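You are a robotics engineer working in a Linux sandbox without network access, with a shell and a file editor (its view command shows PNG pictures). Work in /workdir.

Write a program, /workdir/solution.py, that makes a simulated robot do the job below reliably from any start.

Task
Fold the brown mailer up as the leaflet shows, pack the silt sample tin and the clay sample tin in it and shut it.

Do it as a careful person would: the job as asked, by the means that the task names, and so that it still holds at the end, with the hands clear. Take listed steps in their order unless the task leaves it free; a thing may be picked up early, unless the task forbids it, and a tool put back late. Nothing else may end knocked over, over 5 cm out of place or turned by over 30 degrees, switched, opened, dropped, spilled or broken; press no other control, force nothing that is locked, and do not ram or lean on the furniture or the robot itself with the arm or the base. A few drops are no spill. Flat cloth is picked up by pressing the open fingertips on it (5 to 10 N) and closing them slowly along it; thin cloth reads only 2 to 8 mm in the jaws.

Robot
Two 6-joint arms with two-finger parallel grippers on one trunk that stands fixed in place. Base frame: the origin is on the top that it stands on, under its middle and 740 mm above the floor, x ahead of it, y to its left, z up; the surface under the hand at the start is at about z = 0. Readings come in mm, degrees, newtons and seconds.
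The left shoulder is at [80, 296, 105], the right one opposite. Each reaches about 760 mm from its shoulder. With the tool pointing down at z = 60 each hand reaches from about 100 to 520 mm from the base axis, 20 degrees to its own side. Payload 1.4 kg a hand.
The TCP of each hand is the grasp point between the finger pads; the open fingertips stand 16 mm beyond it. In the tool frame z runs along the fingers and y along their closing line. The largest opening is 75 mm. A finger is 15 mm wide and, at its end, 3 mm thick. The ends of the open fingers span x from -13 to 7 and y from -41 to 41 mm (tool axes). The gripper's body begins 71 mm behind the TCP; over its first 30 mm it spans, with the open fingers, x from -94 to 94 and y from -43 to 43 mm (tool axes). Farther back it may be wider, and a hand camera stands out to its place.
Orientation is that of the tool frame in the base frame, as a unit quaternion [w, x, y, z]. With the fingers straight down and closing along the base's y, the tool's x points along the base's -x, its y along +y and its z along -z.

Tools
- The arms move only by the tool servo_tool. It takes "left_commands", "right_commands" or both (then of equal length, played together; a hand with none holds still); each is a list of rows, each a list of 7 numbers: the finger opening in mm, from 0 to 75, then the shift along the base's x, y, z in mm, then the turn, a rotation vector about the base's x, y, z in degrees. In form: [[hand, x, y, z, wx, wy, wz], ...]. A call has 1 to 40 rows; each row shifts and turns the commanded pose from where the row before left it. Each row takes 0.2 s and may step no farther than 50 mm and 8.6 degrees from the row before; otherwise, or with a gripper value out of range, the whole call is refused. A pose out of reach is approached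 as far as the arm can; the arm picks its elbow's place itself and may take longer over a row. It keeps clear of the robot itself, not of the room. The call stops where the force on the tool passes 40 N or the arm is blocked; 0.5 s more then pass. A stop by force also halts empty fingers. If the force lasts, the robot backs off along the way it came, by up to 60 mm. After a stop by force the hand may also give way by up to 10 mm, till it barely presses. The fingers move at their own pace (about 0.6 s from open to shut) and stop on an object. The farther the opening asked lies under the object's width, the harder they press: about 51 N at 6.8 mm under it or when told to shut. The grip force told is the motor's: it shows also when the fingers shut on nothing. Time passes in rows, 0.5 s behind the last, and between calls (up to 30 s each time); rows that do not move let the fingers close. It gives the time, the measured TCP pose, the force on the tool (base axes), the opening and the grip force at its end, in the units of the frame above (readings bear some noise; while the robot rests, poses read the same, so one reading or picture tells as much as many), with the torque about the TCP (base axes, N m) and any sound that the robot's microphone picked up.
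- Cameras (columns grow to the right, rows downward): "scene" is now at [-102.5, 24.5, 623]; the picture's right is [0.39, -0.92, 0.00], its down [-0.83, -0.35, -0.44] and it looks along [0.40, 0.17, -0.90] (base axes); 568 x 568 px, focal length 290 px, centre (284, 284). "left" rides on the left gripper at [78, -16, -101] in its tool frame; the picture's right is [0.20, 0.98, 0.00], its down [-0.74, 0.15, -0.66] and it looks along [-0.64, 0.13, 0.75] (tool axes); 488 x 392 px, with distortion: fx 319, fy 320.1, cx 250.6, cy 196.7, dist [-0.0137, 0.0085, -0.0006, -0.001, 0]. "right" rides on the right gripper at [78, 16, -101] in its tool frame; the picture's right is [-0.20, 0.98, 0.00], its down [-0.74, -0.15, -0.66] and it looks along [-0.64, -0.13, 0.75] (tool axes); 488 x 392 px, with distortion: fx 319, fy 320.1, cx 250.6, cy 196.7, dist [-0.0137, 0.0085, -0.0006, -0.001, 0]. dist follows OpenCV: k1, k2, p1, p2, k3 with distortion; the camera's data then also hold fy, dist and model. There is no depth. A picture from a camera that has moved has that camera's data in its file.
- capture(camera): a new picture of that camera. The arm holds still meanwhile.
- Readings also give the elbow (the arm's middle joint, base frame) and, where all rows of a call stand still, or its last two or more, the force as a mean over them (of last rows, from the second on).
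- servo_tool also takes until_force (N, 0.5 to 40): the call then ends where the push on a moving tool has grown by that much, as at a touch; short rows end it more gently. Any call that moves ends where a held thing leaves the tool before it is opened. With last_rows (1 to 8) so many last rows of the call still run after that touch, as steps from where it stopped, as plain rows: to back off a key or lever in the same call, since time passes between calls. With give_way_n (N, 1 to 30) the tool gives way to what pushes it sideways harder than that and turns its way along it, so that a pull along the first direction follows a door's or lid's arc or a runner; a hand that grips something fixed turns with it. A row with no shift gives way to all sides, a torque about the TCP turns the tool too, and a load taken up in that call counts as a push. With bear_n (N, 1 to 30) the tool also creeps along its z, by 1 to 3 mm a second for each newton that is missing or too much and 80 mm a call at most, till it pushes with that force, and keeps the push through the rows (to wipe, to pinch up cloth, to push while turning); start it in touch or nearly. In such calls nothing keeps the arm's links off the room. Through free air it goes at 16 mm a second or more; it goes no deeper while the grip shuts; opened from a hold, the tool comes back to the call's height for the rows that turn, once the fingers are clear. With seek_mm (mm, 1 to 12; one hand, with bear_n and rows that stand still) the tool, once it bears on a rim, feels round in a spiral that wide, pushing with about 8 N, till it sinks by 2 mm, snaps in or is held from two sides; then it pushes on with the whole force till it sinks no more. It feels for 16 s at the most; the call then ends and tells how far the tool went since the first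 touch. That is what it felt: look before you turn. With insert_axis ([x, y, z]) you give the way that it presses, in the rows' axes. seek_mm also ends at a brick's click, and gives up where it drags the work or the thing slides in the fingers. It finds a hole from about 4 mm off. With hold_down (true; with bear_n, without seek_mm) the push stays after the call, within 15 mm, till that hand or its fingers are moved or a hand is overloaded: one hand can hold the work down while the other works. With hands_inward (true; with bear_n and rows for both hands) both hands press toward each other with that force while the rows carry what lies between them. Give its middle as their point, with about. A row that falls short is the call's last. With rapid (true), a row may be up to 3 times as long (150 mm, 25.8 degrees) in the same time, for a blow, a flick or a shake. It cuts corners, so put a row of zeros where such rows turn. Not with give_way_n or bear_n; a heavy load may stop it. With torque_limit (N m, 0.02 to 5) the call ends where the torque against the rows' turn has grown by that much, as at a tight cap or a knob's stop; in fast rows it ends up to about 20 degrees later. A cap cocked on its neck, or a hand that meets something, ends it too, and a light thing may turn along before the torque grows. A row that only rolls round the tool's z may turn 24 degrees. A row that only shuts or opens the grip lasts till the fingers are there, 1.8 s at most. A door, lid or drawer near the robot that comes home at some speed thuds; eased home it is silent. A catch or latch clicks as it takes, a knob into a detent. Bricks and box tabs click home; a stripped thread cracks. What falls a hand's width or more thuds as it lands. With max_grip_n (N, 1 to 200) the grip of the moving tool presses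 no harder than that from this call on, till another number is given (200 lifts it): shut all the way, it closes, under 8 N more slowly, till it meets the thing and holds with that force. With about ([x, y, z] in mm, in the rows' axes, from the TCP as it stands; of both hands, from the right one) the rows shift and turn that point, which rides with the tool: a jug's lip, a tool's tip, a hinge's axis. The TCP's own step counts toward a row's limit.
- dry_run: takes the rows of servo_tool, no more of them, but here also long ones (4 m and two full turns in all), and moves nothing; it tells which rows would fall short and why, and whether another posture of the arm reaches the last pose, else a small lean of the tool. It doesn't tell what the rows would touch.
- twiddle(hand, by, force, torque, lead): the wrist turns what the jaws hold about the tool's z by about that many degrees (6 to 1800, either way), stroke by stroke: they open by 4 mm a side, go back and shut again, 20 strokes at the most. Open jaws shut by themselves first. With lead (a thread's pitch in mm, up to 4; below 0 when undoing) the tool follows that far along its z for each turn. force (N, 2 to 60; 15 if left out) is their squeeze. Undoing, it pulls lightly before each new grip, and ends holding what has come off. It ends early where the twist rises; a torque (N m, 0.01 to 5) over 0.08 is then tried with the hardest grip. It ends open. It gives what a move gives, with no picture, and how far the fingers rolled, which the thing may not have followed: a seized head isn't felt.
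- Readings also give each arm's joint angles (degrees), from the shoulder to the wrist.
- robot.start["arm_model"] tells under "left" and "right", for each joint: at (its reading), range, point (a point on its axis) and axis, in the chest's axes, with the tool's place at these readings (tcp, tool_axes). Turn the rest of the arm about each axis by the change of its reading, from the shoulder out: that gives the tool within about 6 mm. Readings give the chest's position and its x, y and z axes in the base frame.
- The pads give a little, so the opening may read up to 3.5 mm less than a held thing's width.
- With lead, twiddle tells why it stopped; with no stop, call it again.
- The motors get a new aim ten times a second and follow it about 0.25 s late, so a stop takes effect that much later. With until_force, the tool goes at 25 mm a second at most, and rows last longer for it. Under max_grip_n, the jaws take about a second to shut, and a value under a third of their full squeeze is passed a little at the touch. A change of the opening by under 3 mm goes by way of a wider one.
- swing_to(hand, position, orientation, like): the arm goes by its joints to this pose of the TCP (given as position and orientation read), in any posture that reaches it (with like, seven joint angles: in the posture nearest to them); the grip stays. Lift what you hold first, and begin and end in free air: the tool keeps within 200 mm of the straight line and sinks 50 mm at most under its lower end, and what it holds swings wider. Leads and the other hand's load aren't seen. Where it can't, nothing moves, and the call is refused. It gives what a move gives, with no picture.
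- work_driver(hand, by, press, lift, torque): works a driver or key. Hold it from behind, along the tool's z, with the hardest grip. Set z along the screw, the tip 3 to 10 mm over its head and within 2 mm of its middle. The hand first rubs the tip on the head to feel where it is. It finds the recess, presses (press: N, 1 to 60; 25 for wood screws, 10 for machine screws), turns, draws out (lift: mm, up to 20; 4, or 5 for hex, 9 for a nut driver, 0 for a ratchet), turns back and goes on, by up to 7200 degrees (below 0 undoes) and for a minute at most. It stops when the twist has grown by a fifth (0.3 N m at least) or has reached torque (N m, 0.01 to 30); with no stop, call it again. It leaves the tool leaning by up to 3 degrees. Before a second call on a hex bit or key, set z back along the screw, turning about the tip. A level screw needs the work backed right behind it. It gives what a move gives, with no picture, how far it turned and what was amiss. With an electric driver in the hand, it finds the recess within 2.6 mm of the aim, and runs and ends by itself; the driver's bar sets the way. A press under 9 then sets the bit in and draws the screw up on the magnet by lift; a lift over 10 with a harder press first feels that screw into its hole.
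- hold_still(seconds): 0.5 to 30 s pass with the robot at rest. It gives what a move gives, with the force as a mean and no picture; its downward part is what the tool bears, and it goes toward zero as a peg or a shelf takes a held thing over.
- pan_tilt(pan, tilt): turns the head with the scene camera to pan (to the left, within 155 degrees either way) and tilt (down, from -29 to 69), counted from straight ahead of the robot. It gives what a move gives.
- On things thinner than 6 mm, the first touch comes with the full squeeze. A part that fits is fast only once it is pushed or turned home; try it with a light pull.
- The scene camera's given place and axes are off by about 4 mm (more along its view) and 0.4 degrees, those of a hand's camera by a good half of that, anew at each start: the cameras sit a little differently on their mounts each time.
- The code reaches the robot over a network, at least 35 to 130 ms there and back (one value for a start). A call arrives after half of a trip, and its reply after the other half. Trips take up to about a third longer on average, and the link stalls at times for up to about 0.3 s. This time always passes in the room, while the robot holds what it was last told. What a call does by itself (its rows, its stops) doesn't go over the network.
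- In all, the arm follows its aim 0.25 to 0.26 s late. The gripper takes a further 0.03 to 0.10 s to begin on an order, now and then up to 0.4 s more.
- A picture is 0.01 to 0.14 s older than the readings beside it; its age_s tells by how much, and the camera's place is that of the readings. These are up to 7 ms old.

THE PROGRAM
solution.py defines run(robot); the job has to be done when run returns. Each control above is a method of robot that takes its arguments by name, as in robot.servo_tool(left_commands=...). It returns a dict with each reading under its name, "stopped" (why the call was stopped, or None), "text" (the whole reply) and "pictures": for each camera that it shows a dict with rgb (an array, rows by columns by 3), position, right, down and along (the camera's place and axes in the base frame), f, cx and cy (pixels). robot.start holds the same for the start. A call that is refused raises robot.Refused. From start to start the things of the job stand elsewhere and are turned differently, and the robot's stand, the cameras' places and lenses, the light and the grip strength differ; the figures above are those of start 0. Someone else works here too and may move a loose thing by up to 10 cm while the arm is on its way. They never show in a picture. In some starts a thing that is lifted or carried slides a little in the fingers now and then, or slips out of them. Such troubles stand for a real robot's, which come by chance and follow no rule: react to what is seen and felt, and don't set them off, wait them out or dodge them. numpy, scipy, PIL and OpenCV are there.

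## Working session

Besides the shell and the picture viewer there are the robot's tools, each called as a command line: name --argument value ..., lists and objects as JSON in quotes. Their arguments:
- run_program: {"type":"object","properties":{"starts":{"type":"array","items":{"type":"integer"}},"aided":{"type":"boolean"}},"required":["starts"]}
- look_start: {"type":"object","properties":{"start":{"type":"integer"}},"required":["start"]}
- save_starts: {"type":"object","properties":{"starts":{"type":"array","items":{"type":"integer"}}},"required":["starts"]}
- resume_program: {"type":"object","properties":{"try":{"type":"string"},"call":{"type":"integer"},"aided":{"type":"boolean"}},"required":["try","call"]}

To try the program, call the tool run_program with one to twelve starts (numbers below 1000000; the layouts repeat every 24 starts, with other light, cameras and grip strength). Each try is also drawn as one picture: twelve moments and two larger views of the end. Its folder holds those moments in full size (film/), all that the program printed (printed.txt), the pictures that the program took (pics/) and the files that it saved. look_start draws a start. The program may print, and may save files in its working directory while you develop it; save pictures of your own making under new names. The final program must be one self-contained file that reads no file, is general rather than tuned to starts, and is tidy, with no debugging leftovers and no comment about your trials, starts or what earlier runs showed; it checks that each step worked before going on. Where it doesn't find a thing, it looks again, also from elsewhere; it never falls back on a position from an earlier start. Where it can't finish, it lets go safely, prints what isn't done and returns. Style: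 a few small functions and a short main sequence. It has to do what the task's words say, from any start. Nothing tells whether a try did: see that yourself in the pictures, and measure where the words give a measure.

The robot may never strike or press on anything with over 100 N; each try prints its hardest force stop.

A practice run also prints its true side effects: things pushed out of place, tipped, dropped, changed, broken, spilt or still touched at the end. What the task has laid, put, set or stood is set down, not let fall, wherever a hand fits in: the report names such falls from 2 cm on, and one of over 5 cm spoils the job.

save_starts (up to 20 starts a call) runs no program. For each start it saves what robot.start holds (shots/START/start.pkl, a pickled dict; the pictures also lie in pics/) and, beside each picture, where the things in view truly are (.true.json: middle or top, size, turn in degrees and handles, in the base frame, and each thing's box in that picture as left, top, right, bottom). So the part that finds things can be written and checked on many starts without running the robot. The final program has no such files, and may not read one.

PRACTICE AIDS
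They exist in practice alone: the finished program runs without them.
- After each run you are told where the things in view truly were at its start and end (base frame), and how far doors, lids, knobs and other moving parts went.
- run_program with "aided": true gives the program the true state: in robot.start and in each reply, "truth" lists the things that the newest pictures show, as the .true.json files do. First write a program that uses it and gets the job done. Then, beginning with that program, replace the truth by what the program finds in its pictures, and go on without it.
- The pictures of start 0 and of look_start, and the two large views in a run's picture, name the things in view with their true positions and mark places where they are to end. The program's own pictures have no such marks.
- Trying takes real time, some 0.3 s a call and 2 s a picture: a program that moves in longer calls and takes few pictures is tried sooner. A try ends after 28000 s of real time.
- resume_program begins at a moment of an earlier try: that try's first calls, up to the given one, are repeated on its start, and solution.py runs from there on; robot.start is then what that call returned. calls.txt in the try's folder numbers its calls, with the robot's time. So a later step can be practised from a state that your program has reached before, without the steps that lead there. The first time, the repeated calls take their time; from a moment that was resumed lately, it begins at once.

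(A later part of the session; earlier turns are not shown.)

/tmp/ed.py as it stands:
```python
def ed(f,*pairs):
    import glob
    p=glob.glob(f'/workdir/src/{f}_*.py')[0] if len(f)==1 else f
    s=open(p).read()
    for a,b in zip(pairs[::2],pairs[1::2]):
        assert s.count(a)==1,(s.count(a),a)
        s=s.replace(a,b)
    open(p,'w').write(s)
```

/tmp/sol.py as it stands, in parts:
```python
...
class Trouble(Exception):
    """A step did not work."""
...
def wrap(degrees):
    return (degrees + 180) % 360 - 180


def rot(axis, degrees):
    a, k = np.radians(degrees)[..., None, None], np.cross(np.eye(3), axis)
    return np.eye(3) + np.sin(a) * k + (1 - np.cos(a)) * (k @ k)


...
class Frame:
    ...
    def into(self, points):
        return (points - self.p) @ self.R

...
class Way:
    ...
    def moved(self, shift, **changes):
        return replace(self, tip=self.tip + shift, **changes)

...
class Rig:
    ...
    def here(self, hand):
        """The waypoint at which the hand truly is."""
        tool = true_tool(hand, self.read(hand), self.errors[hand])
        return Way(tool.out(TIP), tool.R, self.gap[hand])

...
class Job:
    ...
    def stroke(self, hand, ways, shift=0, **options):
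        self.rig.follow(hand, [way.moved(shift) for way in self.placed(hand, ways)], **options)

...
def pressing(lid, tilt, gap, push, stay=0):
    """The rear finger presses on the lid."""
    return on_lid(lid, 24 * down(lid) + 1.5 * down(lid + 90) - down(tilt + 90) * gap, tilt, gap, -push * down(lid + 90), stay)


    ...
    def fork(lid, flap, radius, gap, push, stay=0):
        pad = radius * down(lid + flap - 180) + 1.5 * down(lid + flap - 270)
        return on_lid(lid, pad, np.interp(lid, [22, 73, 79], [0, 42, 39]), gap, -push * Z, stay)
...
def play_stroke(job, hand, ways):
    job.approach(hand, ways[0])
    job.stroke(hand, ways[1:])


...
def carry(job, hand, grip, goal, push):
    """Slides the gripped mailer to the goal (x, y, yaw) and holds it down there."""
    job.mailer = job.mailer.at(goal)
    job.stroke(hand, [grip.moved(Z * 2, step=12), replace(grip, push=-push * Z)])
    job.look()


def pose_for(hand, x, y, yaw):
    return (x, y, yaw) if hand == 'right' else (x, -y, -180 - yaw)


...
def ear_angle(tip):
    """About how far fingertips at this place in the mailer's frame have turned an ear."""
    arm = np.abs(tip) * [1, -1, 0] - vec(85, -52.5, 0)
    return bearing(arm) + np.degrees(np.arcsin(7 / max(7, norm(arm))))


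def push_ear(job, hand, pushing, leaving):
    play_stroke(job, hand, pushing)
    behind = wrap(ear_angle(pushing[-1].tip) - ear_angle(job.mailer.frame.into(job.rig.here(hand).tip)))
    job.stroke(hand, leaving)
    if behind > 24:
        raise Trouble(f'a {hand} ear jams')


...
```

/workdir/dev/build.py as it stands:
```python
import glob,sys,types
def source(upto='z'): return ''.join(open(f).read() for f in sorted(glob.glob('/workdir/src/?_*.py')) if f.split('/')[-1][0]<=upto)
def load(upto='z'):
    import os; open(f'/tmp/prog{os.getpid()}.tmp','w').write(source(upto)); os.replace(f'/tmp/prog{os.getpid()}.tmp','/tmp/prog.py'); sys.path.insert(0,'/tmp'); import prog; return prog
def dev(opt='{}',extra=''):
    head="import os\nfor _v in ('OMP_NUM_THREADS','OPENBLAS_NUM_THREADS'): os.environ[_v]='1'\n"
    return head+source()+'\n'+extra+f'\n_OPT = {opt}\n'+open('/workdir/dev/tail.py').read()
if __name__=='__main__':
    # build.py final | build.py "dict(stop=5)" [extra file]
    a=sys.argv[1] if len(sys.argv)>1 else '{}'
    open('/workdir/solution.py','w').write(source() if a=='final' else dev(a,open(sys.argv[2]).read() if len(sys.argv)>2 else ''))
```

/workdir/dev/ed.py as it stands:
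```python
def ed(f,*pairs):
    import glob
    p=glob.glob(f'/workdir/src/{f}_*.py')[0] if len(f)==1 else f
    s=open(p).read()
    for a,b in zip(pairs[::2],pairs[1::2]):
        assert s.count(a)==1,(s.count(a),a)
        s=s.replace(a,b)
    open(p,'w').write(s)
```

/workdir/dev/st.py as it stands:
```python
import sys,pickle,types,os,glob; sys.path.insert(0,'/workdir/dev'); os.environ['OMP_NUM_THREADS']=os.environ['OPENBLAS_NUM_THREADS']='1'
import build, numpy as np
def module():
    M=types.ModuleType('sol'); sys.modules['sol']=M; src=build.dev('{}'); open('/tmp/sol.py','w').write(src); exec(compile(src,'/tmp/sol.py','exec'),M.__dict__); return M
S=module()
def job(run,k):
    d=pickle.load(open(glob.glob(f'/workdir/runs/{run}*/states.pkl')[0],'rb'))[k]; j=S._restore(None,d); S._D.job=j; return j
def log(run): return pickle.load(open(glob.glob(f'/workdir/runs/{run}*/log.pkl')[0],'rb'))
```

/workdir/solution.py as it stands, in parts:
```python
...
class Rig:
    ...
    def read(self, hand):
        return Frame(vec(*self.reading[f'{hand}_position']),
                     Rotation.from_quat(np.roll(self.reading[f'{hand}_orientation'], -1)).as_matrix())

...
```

```bash
cd /workdir/dev; python3 - <<'E'
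import st,glob,pickle; S=st.S
from sol import *
for r in ('095_start142','095_start141','091_start103'):
  L=st.log(r); print(r)
  for e in L[-45:]:
    if 'lid' in e['where'] or 'leaflet' in e['where']:
      if e['name']!='dry_run': print(e['n'],e['name'][:7],e['where'][:34],e['state']['clock'],e['known']['lid']['now'],e['known']['tuck flap']['now'],e['known']['front wall']['now'],e['known']['left lid wing']['now'],e['known']['right lid wing']['now'])
E
```

```text
095_start142
673 servo_t stroke<play_stroke<fold_lid<persis 1271.6 -1.3 66.3 90.4 95.2 96.0
675 servo_t travel<park<release<fold_lid<persi 1274.9 -1.3 66.3 90.4 95.2 96.0
676 servo_t let_go<release<fold_lid<persist 1277.7 -1.3 66.3 90.4 95.2 96.0
678 servo_t travel<park<release<fold_lid<persi 1281.8 -1.3 66.3 90.4 95.2 96.0
679 capture picture<picture<look<check<fold_li 1281.8 -1.3 66.3 90.4 95.2 96.0
680 capture picture<picture<look<check<fold_li 1281.8 -1.3 66.3 90.4 95.2 96.0
682 servo_t travel<reach<approach<read_lid<shu 1285.1 -1.3 66.3 90.4 95.2 96.0
683 capture picture<picture<look<approach<read 1285.1 -1.3 66.3 90.4 95.2 96.0
684 capture picture<picture<read_lid<shut_lid< 1285.1 -1.3 66.3 90.4 95.2 96.0
686 servo_t travel<reach<approach<play_stroke< 1288.4 -1.3 66.3 90.4 95.2 96.0
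687 capture picture<picture<look<approach<play 1288.4 -1.3 66.3 90.4 95.2 96.0
688 servo_t stroke<play_stroke<shut_lid<persis 1293.0 10.0 127.4 90.4 95.1 96.0
689 servo_t stroke<play_stroke<shut_lid<persis 1301.2 91.2 88.4 89.0 95.1 95.9
690 hold_st stroke<play_stroke<shut_lid<persis 1321.7 91.2 88.4 89.0 95.1 95.9
691 servo_t stroke<play_stroke<shut_lid<persis 1324.1 89.8 89.7 89.0 95.1 95.9
693 servo_t travel<reach<approach<read_lid<shu 1325.9 89.8 89.7 89.0 95.1 95.9
694 capture picture<picture<look<approach<read 1325.9 89.8 89.7 89.0 95.1 95.9
696 servo_t travel<reach<approach<read_lid<shu 1327.1 89.8 89.7 89.0 95.1 95.9
697 capture picture<picture<look<approach<read 1327.1 89.8 89.7 89.0 95.1 95.9
698 capture picture<picture<read_lid<shut_lid< 1327.1 89.8 89.7 89.0 95.1 95.9
700 servo_t travel<park<shut_lid<persist 1330.8 89.8 89.7 89.0 95.1 95.9
701 swing_t realign<park<shut_lid<persist 1331.5 89.8 89.7 89.0 95.1 95.9
703 servo_t travel<reach<approach<play_stroke< 1333.6 89.8 89.7 89.0 95.1 95.9
704 capture picture<picture<look<approach<play 1333.6 89.8 89.7 89.0 95.1 95.9
705 servo_t stroke<play_stroke<put_leaflet_bac 1339.5 86.0 93.4 89.0 95.1 95.9
706 swing_t realign<park<slide_leaflet<put_lea 1340.3 86.0 93.4 89.0 95.1 95.9
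708 servo_t travel<park<slide_leaflet<put_leaf 1342.4 86.0 93.4 89.0 95.1 95.9
709 capture picture<slide_leaflet<put_leaflet_ 1342.4 86.0 93.4 89.0 95.1 95.9
711 servo_t travel<reach<slide_leaflet<put_lea 1346.6 86.0 93.4 89.0 95.1 95.9
712 servo_t slide_leaflet<put_leaflet_back<per 1350.1 86.0 93.4 89.0 95.1 95.9
713 servo_t slide_leaflet<put_leaflet_back<per 1355.9 86.0 93.4 89.0 95.1 95.9
714 servo_t slide_leaflet<put_leaflet_back<per 1359.1 86.0 93.4 89.0 95.1 95.9
716 servo_t travel<park<slide_leaflet<put_leaf 1361.3 86.0 93.4 89.0 95.1 95.9
717 capture picture<slide_leaflet<put_leaflet_ 1361.3 86.0 93.4 89.0 95.1 95.9
095_start141
665 servo_t stroke<play_stroke<fold_lid<persis 1286.8 -1.3 65.6 90.4 96.3 95.7
667 servo_t travel<park<release<fold_lid<persi 1289.9 -1.3 65.6 90.4 96.3 95.7
668 servo_t let_go<release<fold_lid<persist 1292.7 -1.3 65.6 90.4 96.3 95.7
670 servo_t travel<park<release<fold_lid<persi 1297.9 -1.3 65.6 90.4 96.3 95.7
671 capture picture<picture<look<check<fold_li 1297.9 -1.3 65.6 90.4 96.3 95.6
672 capture picture<picture<look<check<fold_li 1297.9 -1.3 65.6 90.4 96.3 95.6
674 servo_t travel<reach<approach<read_lid<shu 1301.5 -1.3 65.6 90.4 96.3 95.6
675 capture picture<picture<look<approach<read 1301.5 -1.3 65.6 90.4 96.3 95.6
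676 capture picture<picture<read_lid<shut_lid< 1301.5 -1.3 65.6 90.4 96.3 95.6
678 servo_t travel<reach<approach<play_stroke< 1304.9 -1.3 65.6 90.4 96.3 95.6
679 capture picture<picture<look<approach<play 1304.9 -1.3 65.6 90.4 96.3 95.6
680 servo_t stroke<play_stroke<shut_lid<persis 1312.2 52.2 139.2 90.4 96.3 95.6
681 servo_t stroke<play_stroke<shut_lid<persis 1318.0 91.2 88.4 89.0 96.2 95.5
682 hold_st stroke<play_stroke<shut_lid<persis 1338.6 91.2 88.4 89.0 96.2 95.5
683 servo_t stroke<play_stroke<shut_lid<persis 1341.0 90.1 89.5 89.0 96.2 95.5
685 servo_t travel<reach<approach<read_lid<shu 1343.0 90.1 89.5 89.0 96.2 95.5
686 capture picture<picture<look<approach<read 1343.0 90.1 89.5 89.0 96.2 95.5
688 servo_t travel<reach<approach<read_lid<shu 1344.2 90.1 89.5 89.0 96.2 95.5
689 capture picture<picture<look<approach<read 1344.2 90.1 89.5 89.0 96.2 95.5
690 capture picture<picture<read_lid<shut_lid< 1344.2 90.1 89.5 89.0 96.2 95.5
692 servo_t travel<park<shut_lid<persist 1348.1 90.1 89.5 89.0 96.2 95.5
693 swing_t realign<park<shut_lid<persist 1348.9 90.1 89.5 89.0 96.2 95.5
695 servo_t travel<reach<approach<play_stroke< 1351.1 90.1 89.5 89.0 96.2 95.5
696 capture picture<picture<look<approach<play 1351.1 90.1 89.5 89.0 96.2 95.5
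697 servo_t stroke<play_stroke<put_leaflet_bac 1357.2 89.7 89.9 89.0 96.2 95.5
698 swing_t realign<park<slide_leaflet<put_lea 1358.2 89.7 89.9 89.0 96.2 95.5
700 servo_t travel<park<slide_leaflet<put_leaf 1360.5 89.7 89.9 89.0 96.2 95.5
701 capture picture<slide_leaflet<put_leaflet_ 1360.5 89.7 89.9 89.0 96.2 95.5
703 servo_t travel<reach<slide_leaflet<put_lea 1364.6 89.7 89.9 89.0 96.2 95.5
704 servo_t slide_leaflet<put_leaflet_back<per 1368.3 89.7 89.9 89.0 96.2 95.5
705 servo_t slide_leaflet<put_leaflet_back<per 1373.9 89.7 89.9 89.0 96.2 95.5
706 servo_t slide_leaflet<put_leaflet_back<per 1376.9 89.7 89.9 89.0 96.2 95.5
708 servo_t travel<park<slide_leaflet<put_leaf 1379.1 89.7 89.9 89.0 96.2 95.5
709 capture picture<slide_leaflet<put_leaflet_ 1379.1 89.7 89.9 89.0 96.2 95.5
091_start103
629 servo_t stroke<play_stroke<fold_lid<persis 1251.2 -3.5 112.6 90.4 0.0 -5.2
630 hold_st stroke<play_stroke<fold_lid<persis 1258.8 -3.3 112.6 90.4 0.0 -5.2
631 servo_t stroke<play_stroke<fold_lid<persis 1262.6 -0.8 66.0 90.4 0.0 -5.2
633 servo_t travel<reach<approach<play_stroke< 1266.5 -0.8 66.0 90.4 0.0 -5.2
634 capture picture<picture<look<approach<play 1266.5 -0.8 66.0 90.4 0.0 -5.2
635 servo_t stroke<play_stroke<fold_lid<persis 1274.6 -1.6 65.8 90.5 0.0 163.1
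636 hold_st stroke<play_stroke<fold_lid<persis 1283.2 -2.0 65.8 90.5 0.0 162.7
637 servo_t stroke<play_stroke<fold_lid<persis 1286.2 -1.3 65.8 90.6 0.0 96.1
639 servo_t travel<park<release<fold_lid<persi 1289.5 -1.3 65.8 90.6 0.0 96.1
640 servo_t let_go<release<fold_lid<persist 1292.4 -0.9 65.8 90.6 0.0 96.0
642 servo_t travel<park<release<fold_lid<persi 1297.3 -0.9 65.8 90.6 0.0 96.0
643 capture picture<picture<look<check<fold_li 1297.3 -0.9 65.8 90.6 0.0 96.0
644 capture picture<picture<look<check<fold_li 1297.3 -0.9 65.8 90.6 0.0 96.0
646 servo_t travel<reach<approach<take_hold<fo 1302.9 -0.9 65.8 90.6 0.0 96.0
647 capture picture<picture<look<approach<take 1302.9 -0.9 65.8 90.6 0.0 96.0
648 servo_t stroke<take_hold<fold_lid<persist 1306.0 -0.7 65.7 90.5 0.0 96.0
649 servo_t stroke<carry<fold_lid<persist 1308.8 -0.7 65.7 90.5 0.0 96.0
650 capture picture<picture<look<carry<fold_li 1308.8 -0.7 65.7 90.5 0.0 96.0
652 servo_t travel<reach<approach<play_stroke< 1313.2 -0.7 65.7 90.5 0.0 96.0
653 capture picture<picture<look<approach<play 1313.2 -0.7 65.7 90.5 0.0 96.0
654 servo_t stroke<play_stroke<fold_lid<persis 1321.4 -2.9 65.7 90.5 162.0 96.0
655 hold_st stroke<play_stroke<fold_lid<persis 1330.0 -2.8 65.7 90.5 162.0 96.0
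656 servo_t stroke<play_stroke<fold_lid<persis 1333.2 -1.3 65.7 90.5 96.0 96.0
658 servo_t travel<park<release<fold_lid<persi 1336.3 -1.3 65.7 90.5 96.0 96.0
659 servo_t let_go<release<fold_lid<persist 1339.1 -1.0 65.6 90.5 95.9 96.0
661 servo_t travel<park<release<fold_lid<persi 1344.0 -1.0 65.6 90.5 95.9 96.0
662 capture picture<picture<look<check<fold_li 1344.0 -1.0 65.6 90.5 95.9 96.0
663 capture picture<picture<look<check<fold_li 1344.0 -1.0 65.6 90.5 95.9 96.0
665 servo_t travel<reach<approach<play_stroke< 1347.7 -1.0 65.6 90.5 95.9 96.0
666 capture picture<picture<look<approach<play 1347.7 -1.0 65.6 90.5 95.9 96.0
667 servo_t stroke<play_stroke<shut_lid<persis 1356.5 68.2 104.8 90.5 95.9 95.9
668 servo_t stroke<play_stroke<shut_lid<persis 1359.3 91.1 88.4 89.0 95.9 95.9
669 hold_st stroke<play_stroke<shut_lid<persis 1374.9 91.1 88.4 89.0 95.8 95.9
670 servo_t stroke<play_stroke<shut_lid<persis 1377.3 87.3 92.2 89.0 95.8 95.9
672 servo_t travel<park<shut_lid<persist 1380.3 87.3 92.2 89.0 95.8 95.9
673 capture picture<picture<look<check<shut_li 1380.3 87.3 92.2 89.0 95.8 95.9
```

```bash
cd /workdir/dev; python3 - <<'E'
from ed import ed
ed('h','''def push_ear(job, hand, pushing, leaving):
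    play_stroke(job, hand, pushing)
    behind = wrap(ear_angle(pushing[-1].tip) - ear_angle(job.mailer.frame.into(job.rig.here(hand).tip)))
    job.stroke(hand, leaving)
    if behind > 24:
        raise Trouble(f'a {hand} ear jams')
''','''def push_ear(job, hand, pushing, leaving):
    """Plays an ear's stroke, and again if the fingertips are held back on the way."""
    for allowed in (15, 15, 45):
        play_stroke(job, hand, pushing)
        behind = wrap(ear_angle(pushing[-1].tip) - ear_angle(job.mailer.frame.into(job.rig.here(hand).tip)))
        job.stroke(hand, leaving)
        if behind < allowed:
            return
    raise Trouble(f'a {hand} ear jams')
''','''    carry(job, holder, grip, pose_for(hand, 224, 36, -92), 12)
''','''    # The front wall is held leaning outwards, which lifts its ear over the edge of the base.
    carry(job, holder, replace(grip, axes=rot(X, 4) @ grip.axes), pose_for(hand, 224, 36, -92), 12)
''')
E
python3 - <<'E'
import st,glob,pickle; S=st.S
from sol import *
for f in sorted(glob.glob('/workdir/runs/09[15]_*/log.pkl')):
    L=pickle.load(open(f,'rb'))
    print(f.split('/')[3],[(round(e['known']['lid']['now']),round(e['known']['tuck flap']['now'])) for e in L if 'play_stroke<shut_lid' in e['where'] and e['where'].startswith('stroke')])
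E
python3 build.py "dict(resume='095_start142',stop=17,trace=lambda j,w:'shut_lid' in w)"; grep -c . ../solution.py; ls -d ../runs/095_start142
```

```text
091_start100 [(66, 118), (70, 83), (69, 84), (38, 82), (37, 81)]
091_start101 [(29, 137), (91, 88), (91, 88), (91, 89)]
091_start103 [(68, 105), (91, 88), (91, 88), (87, 92)]
091_start104 [(68, 104), (91, 88), (91, 88), (91, 89)]
091_start105 []
091_start109 []
091_start115 [(71, 103), (91, 88), (91, 88), (91, 88)]
091_start117 [(76, 67), (87, 37), (87, 30), (54, 47), (86, 45), (87, 24), (88, 4), (61, 27)]
091_start118 [(68, 104), (91, 88), (91, 88), (90, 89)]
091_start97 [(21, 135), (91, 88), (91, 88), (90, 89)]
091_start98 [(21, 137), (91, 88), (91, 88), (91, 89)]
091_start99 []
095_start120 []
095_start123 []
095_start125 [(76, 132), (91, 88), (91, 88), (91, 88)]
095_start126 [(18, 126), (91, 88), (91, 88), (91, 89)]
095_start128 [(17, 130), (15, 128), (91, 88), (91, 88), (90, 89)]
095_start129 [(12, 131), (91, 88), (91, 88), (90, 89)]
095_start131 []
095_start133 [(13, 123), (91, 88), (91, 88), (90, 90)]
095_start136 [(17, 126), (91, 88), (91, 88), (90, 89)]
095_start139 []
095_start141 [(52, 139), (91, 88), (91, 88), (90, 90)]
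095_start142 [(10, 127), (91, 88), (91, 88), (90, 90)]
1846
../runs/095_start142
```

resume_program --try "095_start142" --call 680 --aided true

```text
start 142: the program ran to its end; ended at 1339 s after 35 calls; force stops 0; side effects: none; picture: runs/100_start142/film.png
truly, at the start (base frame, mm): brown mailer middle [232.0, -369.0, 2.0], turned -23.0 degrees; silt sample tin middle [132.0, -67.0, 12.0], turned -123.0 degrees; brown mailer inside top [234.0, -365.0, 3.0], turned -23.0 degrees; clay sample tin middle [582.0, -493.0, 12.0], turned -166.0 degrees; brown mailer front wall middle [200.0, -443.0, 2.0], turned to 0.0 degrees (shut 90.0, open 0.0); brown mailer right front ear middle [300.0, -485.0, 2.0], turned to -0.0 degrees (shut 90.0, open 0.0); brown mailer right outer wall middle [339.0, -415.0, 2.0], turned to -0.0 degrees (shut 90.0, open 0.0); brown mailer left outer wall middle [126.0, -323.0, 2.0], turned to -0.0 degrees (shut 90.0, open 0.0); brown mailer right wall top middle [367.0, -427.0, 2.0], turned to 0.0 degrees (shut 90.0, open 0.0); brown mailer left wall top middle [97.0, -310.0, 2.0], turned to 0.0 degrees (shut 90.0, open 0.0); brown mailer right inner wall middle [395.0, -439.0, 2.0], turned to 0.0 degrees (shut 90.0, open 0.0); brown mailer left inner wall middle [69.0, -298.0, 2.0], turned to 0.0 degrees (shut 90.0, open 0.0); brown mailer back wall middle [264.0, -294.0, 2.0], turned to -0.0 degrees (shut 90.0, open 0.0); brown mailer right back ear middle [363.0, -338.0, 2.0], turned to 0.0 degrees (shut 90.0, open 0.0); brown mailer left back ear middle [164.0, -252.0, 2.0], turned to 0.0 degrees (shut 90.0, open 0.0); mailer leaflet middle [487.0, -66.0, 133.0], turned -45.0 degrees
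truly, at the end (base frame, mm): brown mailer right wall top middle [202.0, -131.0, 57.0], turned to 83.0 degrees (shut 90.0, open 0.0); brown mailer right inner wall middle [202.0, -127.0, 30.0], turned to 96.2 degrees (shut 90.0, open 0.0); brown mailer lid middle [208.0, -46.0, 55.0], turned to 90.2 degrees (shut 90.0, open 0.0); brown mailer left wall top middle [214.0, 39.0, 57.0], turned to 80.6 degrees (shut 90.0, open 0.0); brown mailer left inner wall middle [214.0, 35.0, 31.0], turned to 98.6 degrees (shut 90.0, open 0.0); brown mailer front wall middle [154.0, -42.0, 29.0], turned to 89.0 degrees (shut 90.0, open 0.0); mailer leaflet middle [621.0, -218.0, 133.0], turned -47.0 degrees
truly, parts that move: brown mailer front wall turns from 90 (shut) to 0 (open) degrees: 0 at the start, -0.1 to 157.9 on the way, 89 at the end; brown mailer right front ear turns from 90 (shut) to 0 (open) degrees: -0 at the start, -68.7 to 149.4 on the way, 89.5 at the end; brown mailer right outer wall turns from 90 (shut) to 0 (open) degrees: -0 at the start, -0.2 to 90.7 on the way, 89.5 at the end; brown mailer left outer wall turns from 90 (shut) to 0 (open) degrees: -0 at the start, -0.5 to 90.6 on the way, 89.6 at the end; brown mailer right wall top turns from 90 (shut) to 0 (open) degrees: 0 at the start, 0 to 83.2 on the way, 83 at the end; brown mailer left wall top turns from 90 (shut) to 0 (open) degrees: 0 at the start, -0.9 to 80.6 on the way, 80.6 at the end; brown mailer right inner wall turns from 90 (shut) to 0 (open) degrees: 0 at the start, 0 to 107.8 on the way, 96.2 at the end; brown mailer left inner wall turns from 90 (shut) to 0 (open) degrees: 0 at the start, 0 to 111.3 on the way, 98.6 at the end
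resumed 095_start142 16 0.1
ALL OK 1339.0 front=89 back=91 lid=90 flap=89 lfea=90 lbea=90 lwi=95 lwa=90 lri=81 lli=99 rfea=90 rbea=90 rwi=96 rwa=90 rri=83 rli=96 @208,-46,-94
```

```bash
cd /workdir; cat runs/100_start142/trace.txt | sed 's/front=.* lid=/lid=/; s/lfea.*@/@/; s/front=9. back=9.//' | cut -c1-150
```

```text
680 == 16 shutting the lid
683   look 0.90 err [-7.1  3.   0.8] back 93  approach<read_lid<shut_lid<persist
684  read_lid [-0.1 70.3]  flap=66 @222,-46,-94
687   look 0.92 err [-7.   3.   0.8] back 90  approach<play_stroke<shut_lid<persist
688     way [ -0.   53.5 173. ] r [  1.7  54.3 172.4] F[ 0.7 -1.5 -2.1] g56.0  flap=76 @222,-46,-94
689     way [  0.   35.4 158. ] r [  1.4  33.7 156.3] F[ 1.  -1.4 -4.2] g47.0 lid=7 flap=97 @222,-46,-94
690     way [  0.   22.6 143.6] r [  1.2  21.2 142.9] F[ 0.8 -0.6 -4.8] g36.2 lid=8 flap=114 @222,-46,-94
691    ! stroke<play_stroke<shut_lid<persist ['stopped in row 3 (right hand): the held thing left the tool; the commanded pose is now the measured one
692    ! stroke<play_stroke<shut_lid<persist ['stopped in row 1 (right hand): the held thing left the tool; the commanded pose is now the measured one
693     way [  0.   13.4 131.3] r [ -1.5  16.4 132.6] F[-0.5  0.6 -1.8] g23.0 lid=9 flap=142 @213,-45,-94
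694     way [  0.   -0.3 119. ] r [ -2.2   2.6 121.7] F[ 0.3 -1.1 -4.1] g24.0 lid=21 flap=144 @213,-45,-94
695     way [ -0.  -14.4 102.4] r [ -2.5 -12.4 105.6] F[-0.5  1.1 -5.4] g24.0 lid=38 flap=145 @213,-45,-94
696     way [ -0.  -22.2  86.8] r [ -2.6 -20.8  89.6] F[-0.5  0.4 -6.2] g24.2 lid=53 flap=146 @213,-45,-94
697     way [ -0.  -26.3  71.4] r [ -2.7 -26.2  71.7] F[-0.9  0.1 -3.8] g24.2 lid=69 flap=147 @214,-45,-94
698     way [ -0.  -28.4  64.9] r [ -2.4 -26.9  67.6] F[ 1.8  1.8 -3.9] g24.4 lid=72 flap=146 @215,-45,-94
699     way [ -0.  -37.4  66.9] r [ -2.  -30.7  71.2] F[-0.2 -1.  -3.8] g27.8 lid=70 flap=142 @213,-46,-94
700     way [  0.  -44.   67.1] r [ -1.9 -39.2  68. ] F[ 0.5 -0.7 -1.2] g40.2 lid=73 flap=114 @212,-46,-94
701     way [ -0.  -54.4  62.7] r [ -0.8 -50.3  64. ] F[-1.8 -1.4 -0.7] g60.4 lid=74 flap=102 @208,-46,-94
703     way [ -0.  -55.7  46.6] r [ -0.5 -52.8  46.4] F[-0.1 -0.  -5.8] g60.4 lid=91 flap=88 @208,-46,-94
704     way [  0.  -55.7  58.1] r [  0.3 -55.3  56.5] F[ 0.3 -0.4  1.3] g60.2 lid=90 flap=89 @208,-46,-94
705     way [  0.  -55.7 120.1] r [ -0.9 -55.4 118.6] F[-1.1  0.3  2.7] g60.2 lid=90 flap=89 @208,-46,-94
705  stroke play_stroke<shut_lid<persist r [ -0.9 -55.4 118.6] F[-1.1  0.3  2.7] g60.2 lid=90 flap=89 @208,-46,-94
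708   look 0.93 err [-7.4  3.   0.3] back 90  approach<read_lid<shut_lid<persist
711   look 0.92 err [-7.3  3.1  0.5] back 90  approach<read_lid<shut_lid<persist
712  read_lid [94.3 79.6] lid=90 flap=89 @208,-46,-94
715 == done 16 clock 1339 cpu 2 lid=90 flap=89 @208,-46,-94
```

```bash
cd /workdir/dev; python3 - <<'E'
from ed import ed
ed('g','''zip(lids, np.linspace(flap, 130, 4), (31, 29, 27, 26), (56, 47, 36, 24), (0, 3, 4, 2.5))]
    ways += [fork(t, 135, 26, 24, 2.5) for t in (35, 50, 62, 73) if t > lids[-1] + 2]
    return [ways[0].moved(Z * 35), *ways, fork(79, 135, 22, 24, 2.5, .6),
            pressing(79, 27, 28, 2, .4),''','''zip(lids, np.linspace(flap, 122, 4), (31, 29, 27, 26), (56, 47, 38, 30), (0, 3, 4, 2.5))]
    ways += [fork(t, 127, 26, 30, 2.5) for t in (35, 50, 62, 73) if t > lids[-1] + 2]
    return [ways[0].moved(Z * 35), *ways, fork(79, 127, 22, 30, 2.5, .6),
            pressing(79, 27, 33, 2, .4),''')
E
python3 build.py "dict(resume='095_start142',stop=17,trace=lambda j,w:'shut_lid' in w)"
```

```text
(no output)
```

resume_program --try "095_start142" --call 680 --aided true

```text
start 142: the program ran to its end; ended at 1336 s after 29 calls; force stops 0; side effects: none; picture: runs/101_start142/film.png
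truly, at the start (base frame, mm): brown mailer middle [232.0, -369.0, 2.0], turned -23.0 degrees; silt sample tin middle [132.0, -67.0, 12.0], turned -123.0 degrees; brown mailer inside top [234.0, -365.0, 3.0], turned -23.0 degrees; clay sample tin middle [582.0, -493.0, 12.0], turned -166.0 degrees; brown mailer front wall middle [200.0, -443.0, 2.0], turned to 0.0 degrees (shut 90.0, open 0.0); brown mailer right front ear middle [300.0, -485.0, 2.0], turned to -0.0 degrees (shut 90.0, open 0.0); brown mailer right outer wall middle [339.0, -415.0, 2.0], turned to -0.0 degrees (shut 90.0, open 0.0); brown mailer left outer wall middle [126.0, -323.0, 2.0], turned to -0.0 degrees (shut 90.0, open 0.0); brown mailer right wall top middle [367.0, -427.0, 2.0], turned to 0.0 degrees (shut 90.0, open 0.0); brown mailer left wall top middle [97.0, -310.0, 2.0], turned to 0.0 degrees (shut 90.0, open 0.0); brown mailer right inner wall middle [395.0, -439.0, 2.0], turned to 0.0 degrees (shut 90.0, open 0.0); brown mailer left inner wall middle [69.0, -298.0, 2.0], turned to 0.0 degrees (shut 90.0, open 0.0); brown mailer back wall middle [264.0, -294.0, 2.0], turned to -0.0 degrees (shut 90.0, open 0.0); brown mailer right back ear middle [363.0, -338.0, 2.0], turned to 0.0 degrees (shut 90.0, open 0.0); brown mailer left back ear middle [164.0, -252.0, 2.0], turned to 0.0 degrees (shut 90.0, open 0.0); mailer leaflet middle [487.0, -66.0, 133.0], turned -45.0 degrees
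truly, at the end (base frame, mm): brown mailer right wall top middle [215.0, -133.0, 57.0], turned to 83.0 degrees (shut 90.0, open 0.0); brown mailer right outer wall middle [214.0, -136.0, 29.0], turned to 89.5 degrees (shut 90.0, open 0.0); brown mailer right inner wall middle [215.0, -129.0, 30.0], turned to 96.2 degrees (shut 90.0, open 0.0); brown mailer lid middle [221.0, -48.0, 54.0], turned to 91.1 degrees (shut 90.0, open 0.0); brown mailer left wall top middle [227.0, 37.0, 57.0], turned to 80.6 degrees (shut 90.0, open 0.0); brown mailer left outer wall middle [227.0, 40.0, 29.0], turned to 89.6 degrees (shut 90.0, open 0.0); brown mailer left inner wall middle [227.0, 33.0, 31.0], turned to 98.6 degrees (shut 90.0, open 0.0); brown mailer front wall middle [166.0, -44.0, 29.0], turned to 89.0 degrees (shut 90.0, open 0.0); mailer leaflet middle [621.0, -218.0, 133.0], turned -47.0 degrees
truly, parts that move: brown mailer front wall turns from 90 (shut) to 0 (open) degrees: 0 at the start, 0 to 90.4 on the way, 89 at the end; brown mailer right front ear turns from 90 (shut) to 0 (open) degrees: -0 at the start, -0 to -0 on the way, -0 at the end; brown mailer right outer wall turns from 90 (shut) to 0 (open) degrees: -0 at the start, -0 to 89.5 on the way, 89.5 at the end; brown mailer left outer wall turns from 90 (shut) to 0 (open) degrees: -0 at the start, -0 to 89.6 on the way, 89.6 at the end; brown mailer right wall top turns from 90 (shut) to 0 (open) degrees: 0 at the start, 0 to 83 on the way, 83 at the end; brown mailer left wall top turns from 90 (shut) to 0 (open) degrees: 0 at the start, 0 to 80.6 on the way, 80.6 at the end; brown mailer right inner wall turns from 90 (shut) to 0 (open) degrees: 0 at the start, 0 to 96.2 on the way, 96.2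 at the end; brown mailer left inner wall turns from 90 (shut) to 0 (open) degrees: 0 at the start, 0 to 98.6 on the way, 98.6 at the end
resumed 095_start142 16 0.1
ALL OK 1335.8 front=89 back=91 lid=91 flap=88 lfea=90 lbea=90 lwi=95 lwa=90 lri=81 lli=99 rfea=90 rbea=90 rwi=96 rwa=90 rri=83 rli=96 @221,-48,-94
```

```bash
cd /workdir; cat runs/101_start142/trace.txt | sed 's/front=.* lid=/lid=/; s/lfea.*@/@/; s/front=9. back=9.//' | cut -c1-150
```

```text
680 == 16 shutting the lid
683   look 0.90 err [-7.1  3.1  0.8] back 93  approach<read_lid<shut_lid<persist
684  read_lid [-0.1 70.4]  flap=66 @222,-46,-94
687   look 0.89 err [-7.1  3.   0.8] back 90  approach<play_stroke<shut_lid<persist
688     way [  0.   53.6 173. ] r [  1.2  54.3 171.7] F[ 0.7 -1.8 -2.3] g56.0  flap=77 @222,-46,-94
689     way [ -0.   35.4 159.4] r [  1.4  34.1 157.4] F[ 1.2 -1.5 -4.2] g47.0 lid=7 flap=95 @222,-46,-94
690     way [ -0.   22.4 145.8] r [  1.4  20.1 144.2] F[ 0.9 -0.6 -4.5] g38.2 lid=8 flap=110 @222,-46,-94
691     way [  0.   13.4 133.4] r [ -0.4  15.4 134.3] F[ 0.7 -1.9 -3.9] g28.8 lid=14 flap=128 @221,-46,-94
692     way [  0.   -0.8 120.7] r [ -0.9   2.  122.3] F[-0.1 -0.9 -4. ] g29.8 lid=25 flap=131 @221,-46,-94
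693     way [  0.  -15.3 103.7] r [ -1.2 -12.6 106.1] F[-0.2 -0.2 -3.8] g30.2 lid=41 flap=131 @221,-46,-94
694     way [  0.  -23.3  87.8] r [ -1.5 -21.4  89.2] F[-1.3  1.4 -3.9] g30.2 lid=55 flap=130 @221,-46,-94
695     way [  0.  -27.5  72.1] r [ -1.7 -26.2  71.8] F[-0.5 -0.4 -2.7] g30.4 lid=69 flap=128 @222,-47,-94
696     way [ -0.  -28.8  65.4] r [ -1.7 -26.9  66.1] F[ 1.8  0.9 -3.3] g30.4 lid=74 flap=125 @224,-47,-94
697     way [ -0.  -39.6  65.8] r [ -1.7 -36.   66. ] F[ 2.3  0.5 -3.5] g35.8 lid=76 flap=100 @224,-47,-94
698     way [ -0.  -44.   67.1] r [ -1.4 -40.   67.2] F[-0.   0.4 -0.5] g40.0 lid=76 flap=101 @222,-47,-94
699     way [ -0.  -54.4  62.7] r [ -0.4 -49.6  62.7] F[ 1.7 -1.9 -2.1] g60.2 lid=78 flap=100 @221,-48,-94
701     way [  0.  -55.7  46.6] r [  0.2 -51.1  46. ] F[-1.  -0.3 -5.1] g60.2 lid=91 flap=88 @221,-48,-94
702     way [ -0.  -55.7  58.1] r [  0.5 -53.5  57.2] F[-0.3 -0.8  1.1] g60.0 lid=91 flap=88 @221,-48,-94
703     way [ -0.  -55.7 120.1] r [ -0.6 -53.8 119.2] F[ 0.4 -0.2  1. ] g60.0 lid=91 flap=88 @221,-48,-94
703  stroke play_stroke<shut_lid<persist r [ -0.6 -53.8 119.2] F[ 0.4 -0.2  1. ] g60.0 lid=91 flap=88 @221,-48,-94
706   look 0.91 err [-7.9  3.6  0.5] back 90  approach<read_lid<shut_lid<persist
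707  read_lid [91.7 82.3] lid=91 flap=88 @221,-48,-94
709 == done 16 clock 1336 cpu 1 lid=91 flap=88 @221,-48,-94
```

```bash
cd /workdir/dev; (timeout 200 python3 mock2.py "dict()" 13 | tail -2; grep -cE "no route|TROUBLE" /tmp/trace13.txt) & (timeout 200 python3 mock2.py "dict()" 22 | tail -2;  grep -cE "no route|TROUBLE" /tmp/trace22.txt); wait; python3 build.py final; cp ../solution.py /workdir/dev/final_b.py; python3 -c "import ast;ast.parse(open('/workdir/solution.py').read())"
```

```text
# 22 ALL OK 1024.1999999999994 
   pics 108 cpu 35 pushes 5
0
# 13 ALL OK 1019.5999999999996 
   pics 113 cpu 91 pushes 9
0
```

run_program --starts '[205,204,202,214,201,199,192,200,197,210,212,215]'

```text
start 205: the program ran to its end; ended at 1391 s after 659 calls; force stops 0; side effects: none; picture: runs/102_start205/film.png
truly, at the start (base frame, mm): brown mailer middle [139.0, -136.0, 2.0], turned 72.0 degrees; silt sample tin middle [51.0, -484.0, 12.0], turned -137.0 degrees; brown mailer inside top [135.0, -135.0, 3.0], turned 72.0 degrees; clay sample tin middle [84.0, 113.0, 12.0], turned 32.0 degrees; brown mailer left front ear middle [181.0, -264.0, 2.0], turned to -0.0 degrees (shut 90.0, open 0.0); brown mailer front wall middle [216.0, -161.0, 2.0], turned to 0.0 degrees (shut 90.0, open 0.0); brown mailer right front ear middle [249.0, -58.0, 2.0], turned to -0.0 degrees (shut 90.0, open 0.0); brown mailer left outer wall middle [102.0, -246.0, 2.0], turned to -0.0 degrees (shut 90.0, open 0.0); brown mailer left wall top middle [93.0, -275.0, 2.0], turned to 0.0 degrees (shut 90.0, open 0.0); brown mailer left inner wall middle [83.0, -304.0, 2.0], turned to 0.0 degrees (shut 90.0, open 0.0); brown mailer right inner wall middle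 [194.0, 33.0, 2.0], turned to 0.0 degrees (shut 90.0, open 0.0); brown mailer right outer wall middle [175.0, -26.0, 2.0], turned to -0.0 degrees (shut 90.0, open 0.0); brown mailer right wall top middle [184.0, 4.0, 2.0], turned to 0.0 degrees (shut 90.0, open 0.0); brown mailer left back ear middle [29.0, -214.0, 2.0], turned to 0.0 degrees (shut 90.0, open 0.0); brown mailer back wall middle [61.0, -110.0, 2.0], turned to -0.0 degrees (shut 90.0, open 0.0); brown mailer right back ear middle [96.0, -8.0, 2.0], turned to 0.0 degrees (shut 90.0, open 0.0)
truly, at the end (base frame, mm): brown mailer middle [178.0, 0.0, 2.0], turned -62.0 degrees; silt sample tin middle [51.0, -484.0, 12.0], turned -137.0 degrees; brown mailer inside top [181.0, 2.0, 3.0], turned -62.0 degrees; clay sample tin middle [209.0, 379.0, 12.0], turned 32.0 degrees; brown mailer left lid wing middle [180.0, 111.0, 110.0], turned to 0.2 degrees (shut 90.0, open 0.0); brown mailer right lid wing middle [271.0, -60.0, 110.0], turned to -4.6 degrees (shut 90.0, open 0.0); brown mailer tuck flap middle [224.0, 25.0, 185.0], turned to 0.0 degrees (shut 90.0, open 0.0); brown mailer right wall top middle [234.0, -108.0, 48.0], turned to 56.0 degrees (shut 90.0, open 0.0); brown mailer right inner wall middle [223.0, -85.0, 63.0], turned to 45.9 degrees (shut 90.0, open 0.0); brown mailer lid middle [225.0, 25.0, 109.0], turned to 0.5 degrees (shut 90.0, open 0.0); brown mailer right outer wall middle [227.0, -93.0, 23.0], turned to 51.0 degrees (shut 90.0, open 0.0); brown mailer right front ear middle [190.0, -90.0, 28.0], turned to 88.6 degrees (shut 90.0, open 0.0); brown mailer right back ear middle [244.0, -61.0, 28.0], turned to 88.6 degrees (shut 90.0, open 0.0); brown mailer left back ear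 middle [167.0, 88.0, 28.0], turned to 95.0 degrees (shut 90.0, open 0.0); brown mailer back wall middle [226.0, 25.0, 29.0], turned to 90.1 degrees (shut 90.0, open 0.0); brown mailer left wall top middle [110.0, 131.0, 2.0], turned to -0.7 degrees (shut 90.0, open 0.0)
truly, parts that move: brown mailer left front ear turns from 90 (shut) to 0 (open) degrees: -0 at the start, -69.4 to 162.7 on the way, 78.4 at the end; brown mailer front wall turns from 90 (shut) to 0 (open) degrees: 0 at the start, -0.2 to 158.1 on the way, 89.6 at the end; brown mailer right front ear turns from 90 (shut) to 0 (open) degrees: -0 at the start, -69.4 to 90.2 on the way, 88.6 at the end; brown mailer left outer wall turns from 90 (shut) to 0 (open) degrees: -0 at the start, -0.1 to 1.1 on the way, 0.3 at the end; brown mailer left wall top turns from 90 (shut) to 0 (open) degrees: 0 at the start, -1 to 0 on the way, -0.7 at the end; brown mailer left inner wall turns from 90 (shut) to 0 (open) degrees: 0 at the start, 0 to 1.1 on the way, 0.6 at the end; brown mailer right inner wall turns from 90 (shut) to 0 (open) degrees: 0 at the start, 0 to 82.4 on the way, 45.9 at the end; brown mailer right outer wall turns from 90 (shut) to 0 (open) degrees: -0 at the start, -0.1 to 90.5 on the way, 51 at the end
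Stopped because an arm fell short. Not done: locking the right side, locking the left side, packing the tins, folding the flap and right wing, folding the left wing, shutting the lid, putting the leaflet back

start 204: the program ran to its end; ended at 1065 s after 579 calls; force stops 0; side effects: none; picture: runs/102_start204/film.png
truly, at the start (base frame, mm): brown mailer middle [148.0, -65.0, 2.0], turned -87.0 degrees; silt sample tin middle [154.0, 216.0, 12.0], turned 161.0 degrees; brown mailer inside top [152.0, -65.0, 3.0], turned -87.0 degrees; clay sample tin middle [126.0, -531.0, 12.0], turned 21.0 degrees; brown mailer right lid wing middle [315.0, -153.0, 2.0], turned to 0.0 degrees (shut 90.0, open 0.0); brown mailer right back ear middle [233.0, -169.0, 2.0], turned to 0.0 degrees (shut 90.0, open 0.0); mailer leaflet middle [521.0, -55.0, 133.0], turned -93.0 degrees; brown mailer tuck flap middle [385.0, -53.0, 2.0], turned to -0.0 degrees (shut 90.0, open 0.0); brown mailer right inner wall middle [157.0, -242.0, 2.0], turned to 0.0 degrees (shut 90.0, open 0.0); brown mailer lid middle [309.0, -57.0, 2.0], turned to -0.0 degrees (shut 90.0, open 0.0); brown mailer right wall top middle [155.0, -212.0, 2.0], turned to 0.0 degrees (shut 90.0, open 0.0); brown mailer left lid wing middle [305.0, 40.0, 2.0], turned to 0.0 degrees (shut 90.0, open 0.0); brown mailer right outer wall middle [154.0, -181.0, 2.0], turned to -0.0 degrees (shut 90.0, open 0.0); brown mailer back wall middle [229.0, -61.0, 2.0], turned to -0.0 degrees (shut 90.0, open 0.0); brown mailer left back ear middle [222.0, 48.0, 2.0], turned to 0.0 degrees (shut 90.0, open 0.0); brown mailer left inner wall middle [138.0, 112.0, 2.0], turned to 0.0 degrees (shut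 90.0, open 0.0)
truly, at the end (base frame, mm): brown mailer middle [214.0, -2.0, 2.0], turned -62.0 degrees; silt sample tin middle [223.0, 374.0, 12.0], turned 101.0 degrees; brown mailer inside top [218.0, 0.0, 3.0], turned -62.0 degrees; brown mailer left lid wing middle [226.0, 115.0, 109.0], turned to 0.2 degrees (shut 90.0, open 0.0); brown mailer tuck flap middle [279.0, 33.0, 184.0], turned to 0.1 degrees (shut 90.0, open 0.0); brown mailer right lid wing middle [320.0, -55.0, 109.0], turned to -5.2 degrees (shut 90.0, open 0.0); brown mailer right inner wall middle [298.0, -157.0, 3.0], turned to 1.2 degrees (shut 90.0, open 0.0); brown mailer lid middle [272.0, 30.0, 108.0], turned to 0.6 degrees (shut 90.0, open 0.0); brown mailer right front ear middle [227.0, -114.0, 28.0], turned to 30.1 degrees (shut 90.0, open 0.0); brown mailer right wall top middle [284.0, -131.0, 2.0], turned to 1.1 degrees (shut 90.0, open 0.0); brown mailer right outer wall middle [269.0, -104.0, 2.0], turned to 0.2 degrees (shut 90.0, open 0.0); brown mailer right back ear middle [283.0, -58.0, 30.0], turned to 95.6 degrees (shut 90.0, open 0.0); brown mailer left back ear middle [204.0, 88.0, 30.0], turned to 93.5 degrees (shut 90.0, open 0.0); brown mailer left inner wall middle [130.0, 154.0, 6.0], turned to 1.3 degrees (shut 90.0, open 0.0); brown mailer back wall middle [264.0, 26.0, 29.0], turned to 83.5 degrees (shut 90.0, open 0.0); brown mailer left wall top middle [144.0, 127.0, 4.0], turned to 1.2 degrees (shut 90.0, open 0.0)
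truly, parts that move: brown mailer right lid wing turns from 90 (shut) to 0 (open) degrees: 0 at the start, -34.5 to 45.8 on the way, -5.2 at the end; brown mailer right back ear turns from 90 (shut) to 0 (open) degrees: 0 at the start, -46.8 to 161.6 on the way, 95.6 at the end; brown mailer tuck flap turns from 90 (shut) to 0 (open) degrees: -0 at the start, -0 to 0.1 on the way, 0.1 at the end; brown mailer right inner wall turns from 90 (shut) to 0 (open) degrees: 0 at the start, 0 to 4.4 on the way, 1.2 at the end; brown mailer lid turns from 90 (shut) to 0 (open) degrees: -0 at the start, -1 to 13.1 on the way, 0.6 at the end; brown mailer right wall top turns from 90 (shut) to 0 (open) degrees: 0 at the start, 0 to 1.2 on the way, 1.1 at the end; brown mailer left lid wing turns from 90 (shut) to 0 (open) degrees: 0 at the start, 0 to 0.3 on the way, 0.2 at the end; brown mailer right outer wall turns from 90 (shut) to 0 (open) degrees: -0 at the start, -0 to 6.3 on the way, 0.2 at the end
Stopped because the right side wall does not stay up. Not done: locking the right side, locking the left side, packing the tins, folding the flap and right wing, folding the left wing, shutting the lid, putting the leaflet back

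start 202: the program ran to its end; ended at 1245 s after 840 calls; force stops 0; side effects: none; picture: runs/102_start202/film.png
truly, at the start (base frame, mm): brown mailer middle [148.0, -116.0, 2.0], turned -81.0 degrees; silt sample tin middle [187.0, 193.0, 12.0], turned -29.0 degrees; brown mailer inside top [152.0, -115.0, 3.0], turned -81.0 degrees; clay sample tin middle [168.0, -466.0, 12.0], turned -169.0 degrees; mailer leaflet middle [516.0, -262.0, 133.0], turned -100.0 degrees; brown mailer right lid wing middle [324.0, -186.0, 2.0], turned to 0.0 degrees (shut 90.0, open 0.0); brown mailer right back ear middle [244.0, -210.0, 2.0], turned to 0.0 degrees (shut 90.0, open 0.0); brown mailer tuck flap middle [383.0, -79.0, 2.0], turned to -0.0 degrees (shut 90.0, open 0.0); brown mailer right inner wall middle [176.0, -291.0, 2.0], turned to 0.0 degrees (shut 90.0, open 0.0); brown mailer lid middle [308.0, -91.0, 2.0], turned to -0.0 degrees (shut 90.0, open 0.0); brown mailer right wall top middle [171.0, -261.0, 2.0], turned to 0.0 degrees (shut 90.0, open 0.0); brown mailer right outer wall middle [166.0, -230.0, 2.0], turned to -0.0 degrees (shut 90.0, open 0.0); brown mailer back wall middle [229.0, -103.0, 2.0], turned to -0.0 degrees (shut 90.0, open 0.0); brown mailer left lid wing middle [293.0, 5.0, 2.0], turned to 0.0 degrees (shut 90.0, open 0.0); brown mailer right front ear middle [86.0, -236.0, 2.0], turned to -0.0 degrees (shut 90.0, open 0.0); brown mailer left back ear middle [210.0, 4.0, 2.0], turned to 0.0 degrees (shut 90.0, open 0.0)
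truly, at the end (base frame, mm): brown mailer middle [199.0, -1.0, 2.0], turned -118.0 degrees; silt sample tin middle [154.0, 398.0, 12.0], turned 18.0 degrees; brown mailer inside top [203.0, -3.0, 3.0], turned -118.0 degrees; clay sample tin middle [168.0, -466.0, 12.0], turned -169.0 degrees; brown mailer right lid wing middle [201.0, -112.0, 110.0], turned to -4.0 degrees (shut 90.0, open 0.0); brown mailer left lid wing middle [291.0, 60.0, 110.0], turned to 0.2 degrees (shut 90.0, open 0.0); brown mailer tuck flap middle [245.0, -25.0, 185.0], turned to 0.1 degrees (shut 90.0, open 0.0); mailer leaflet middle [516.0, -262.0, 133.0], turned -100.0 degrees; brown mailer left wall top middle [239.0, 74.0, 57.0], turned to 81.7 degrees (shut 90.0, open 0.0); brown mailer lid middle [246.0, -26.0, 109.0], turned to 0.4 degrees (shut 90.0, open 0.0); brown mailer left inner wall middle [237.0, 71.0, 31.0], turned to 97.5 degrees (shut 90.0, open 0.0); brown mailer right wall top middle [159.0, -76.0, 57.0], turned to 82.6 degrees (shut 90.0, open 0.0); brown mailer right outer wall middle [157.0, -79.0, 29.0], turned to 89.5 degrees (shut 90.0, open 0.0); brown mailer back wall middle [247.0, -26.0, 29.0], turned to 90.4 degrees (shut 90.0, open 0.0); brown mailer front wall middle [152.0, 24.0, 29.0], turned to 90.3 degrees (shut 90.0, open 0.0)
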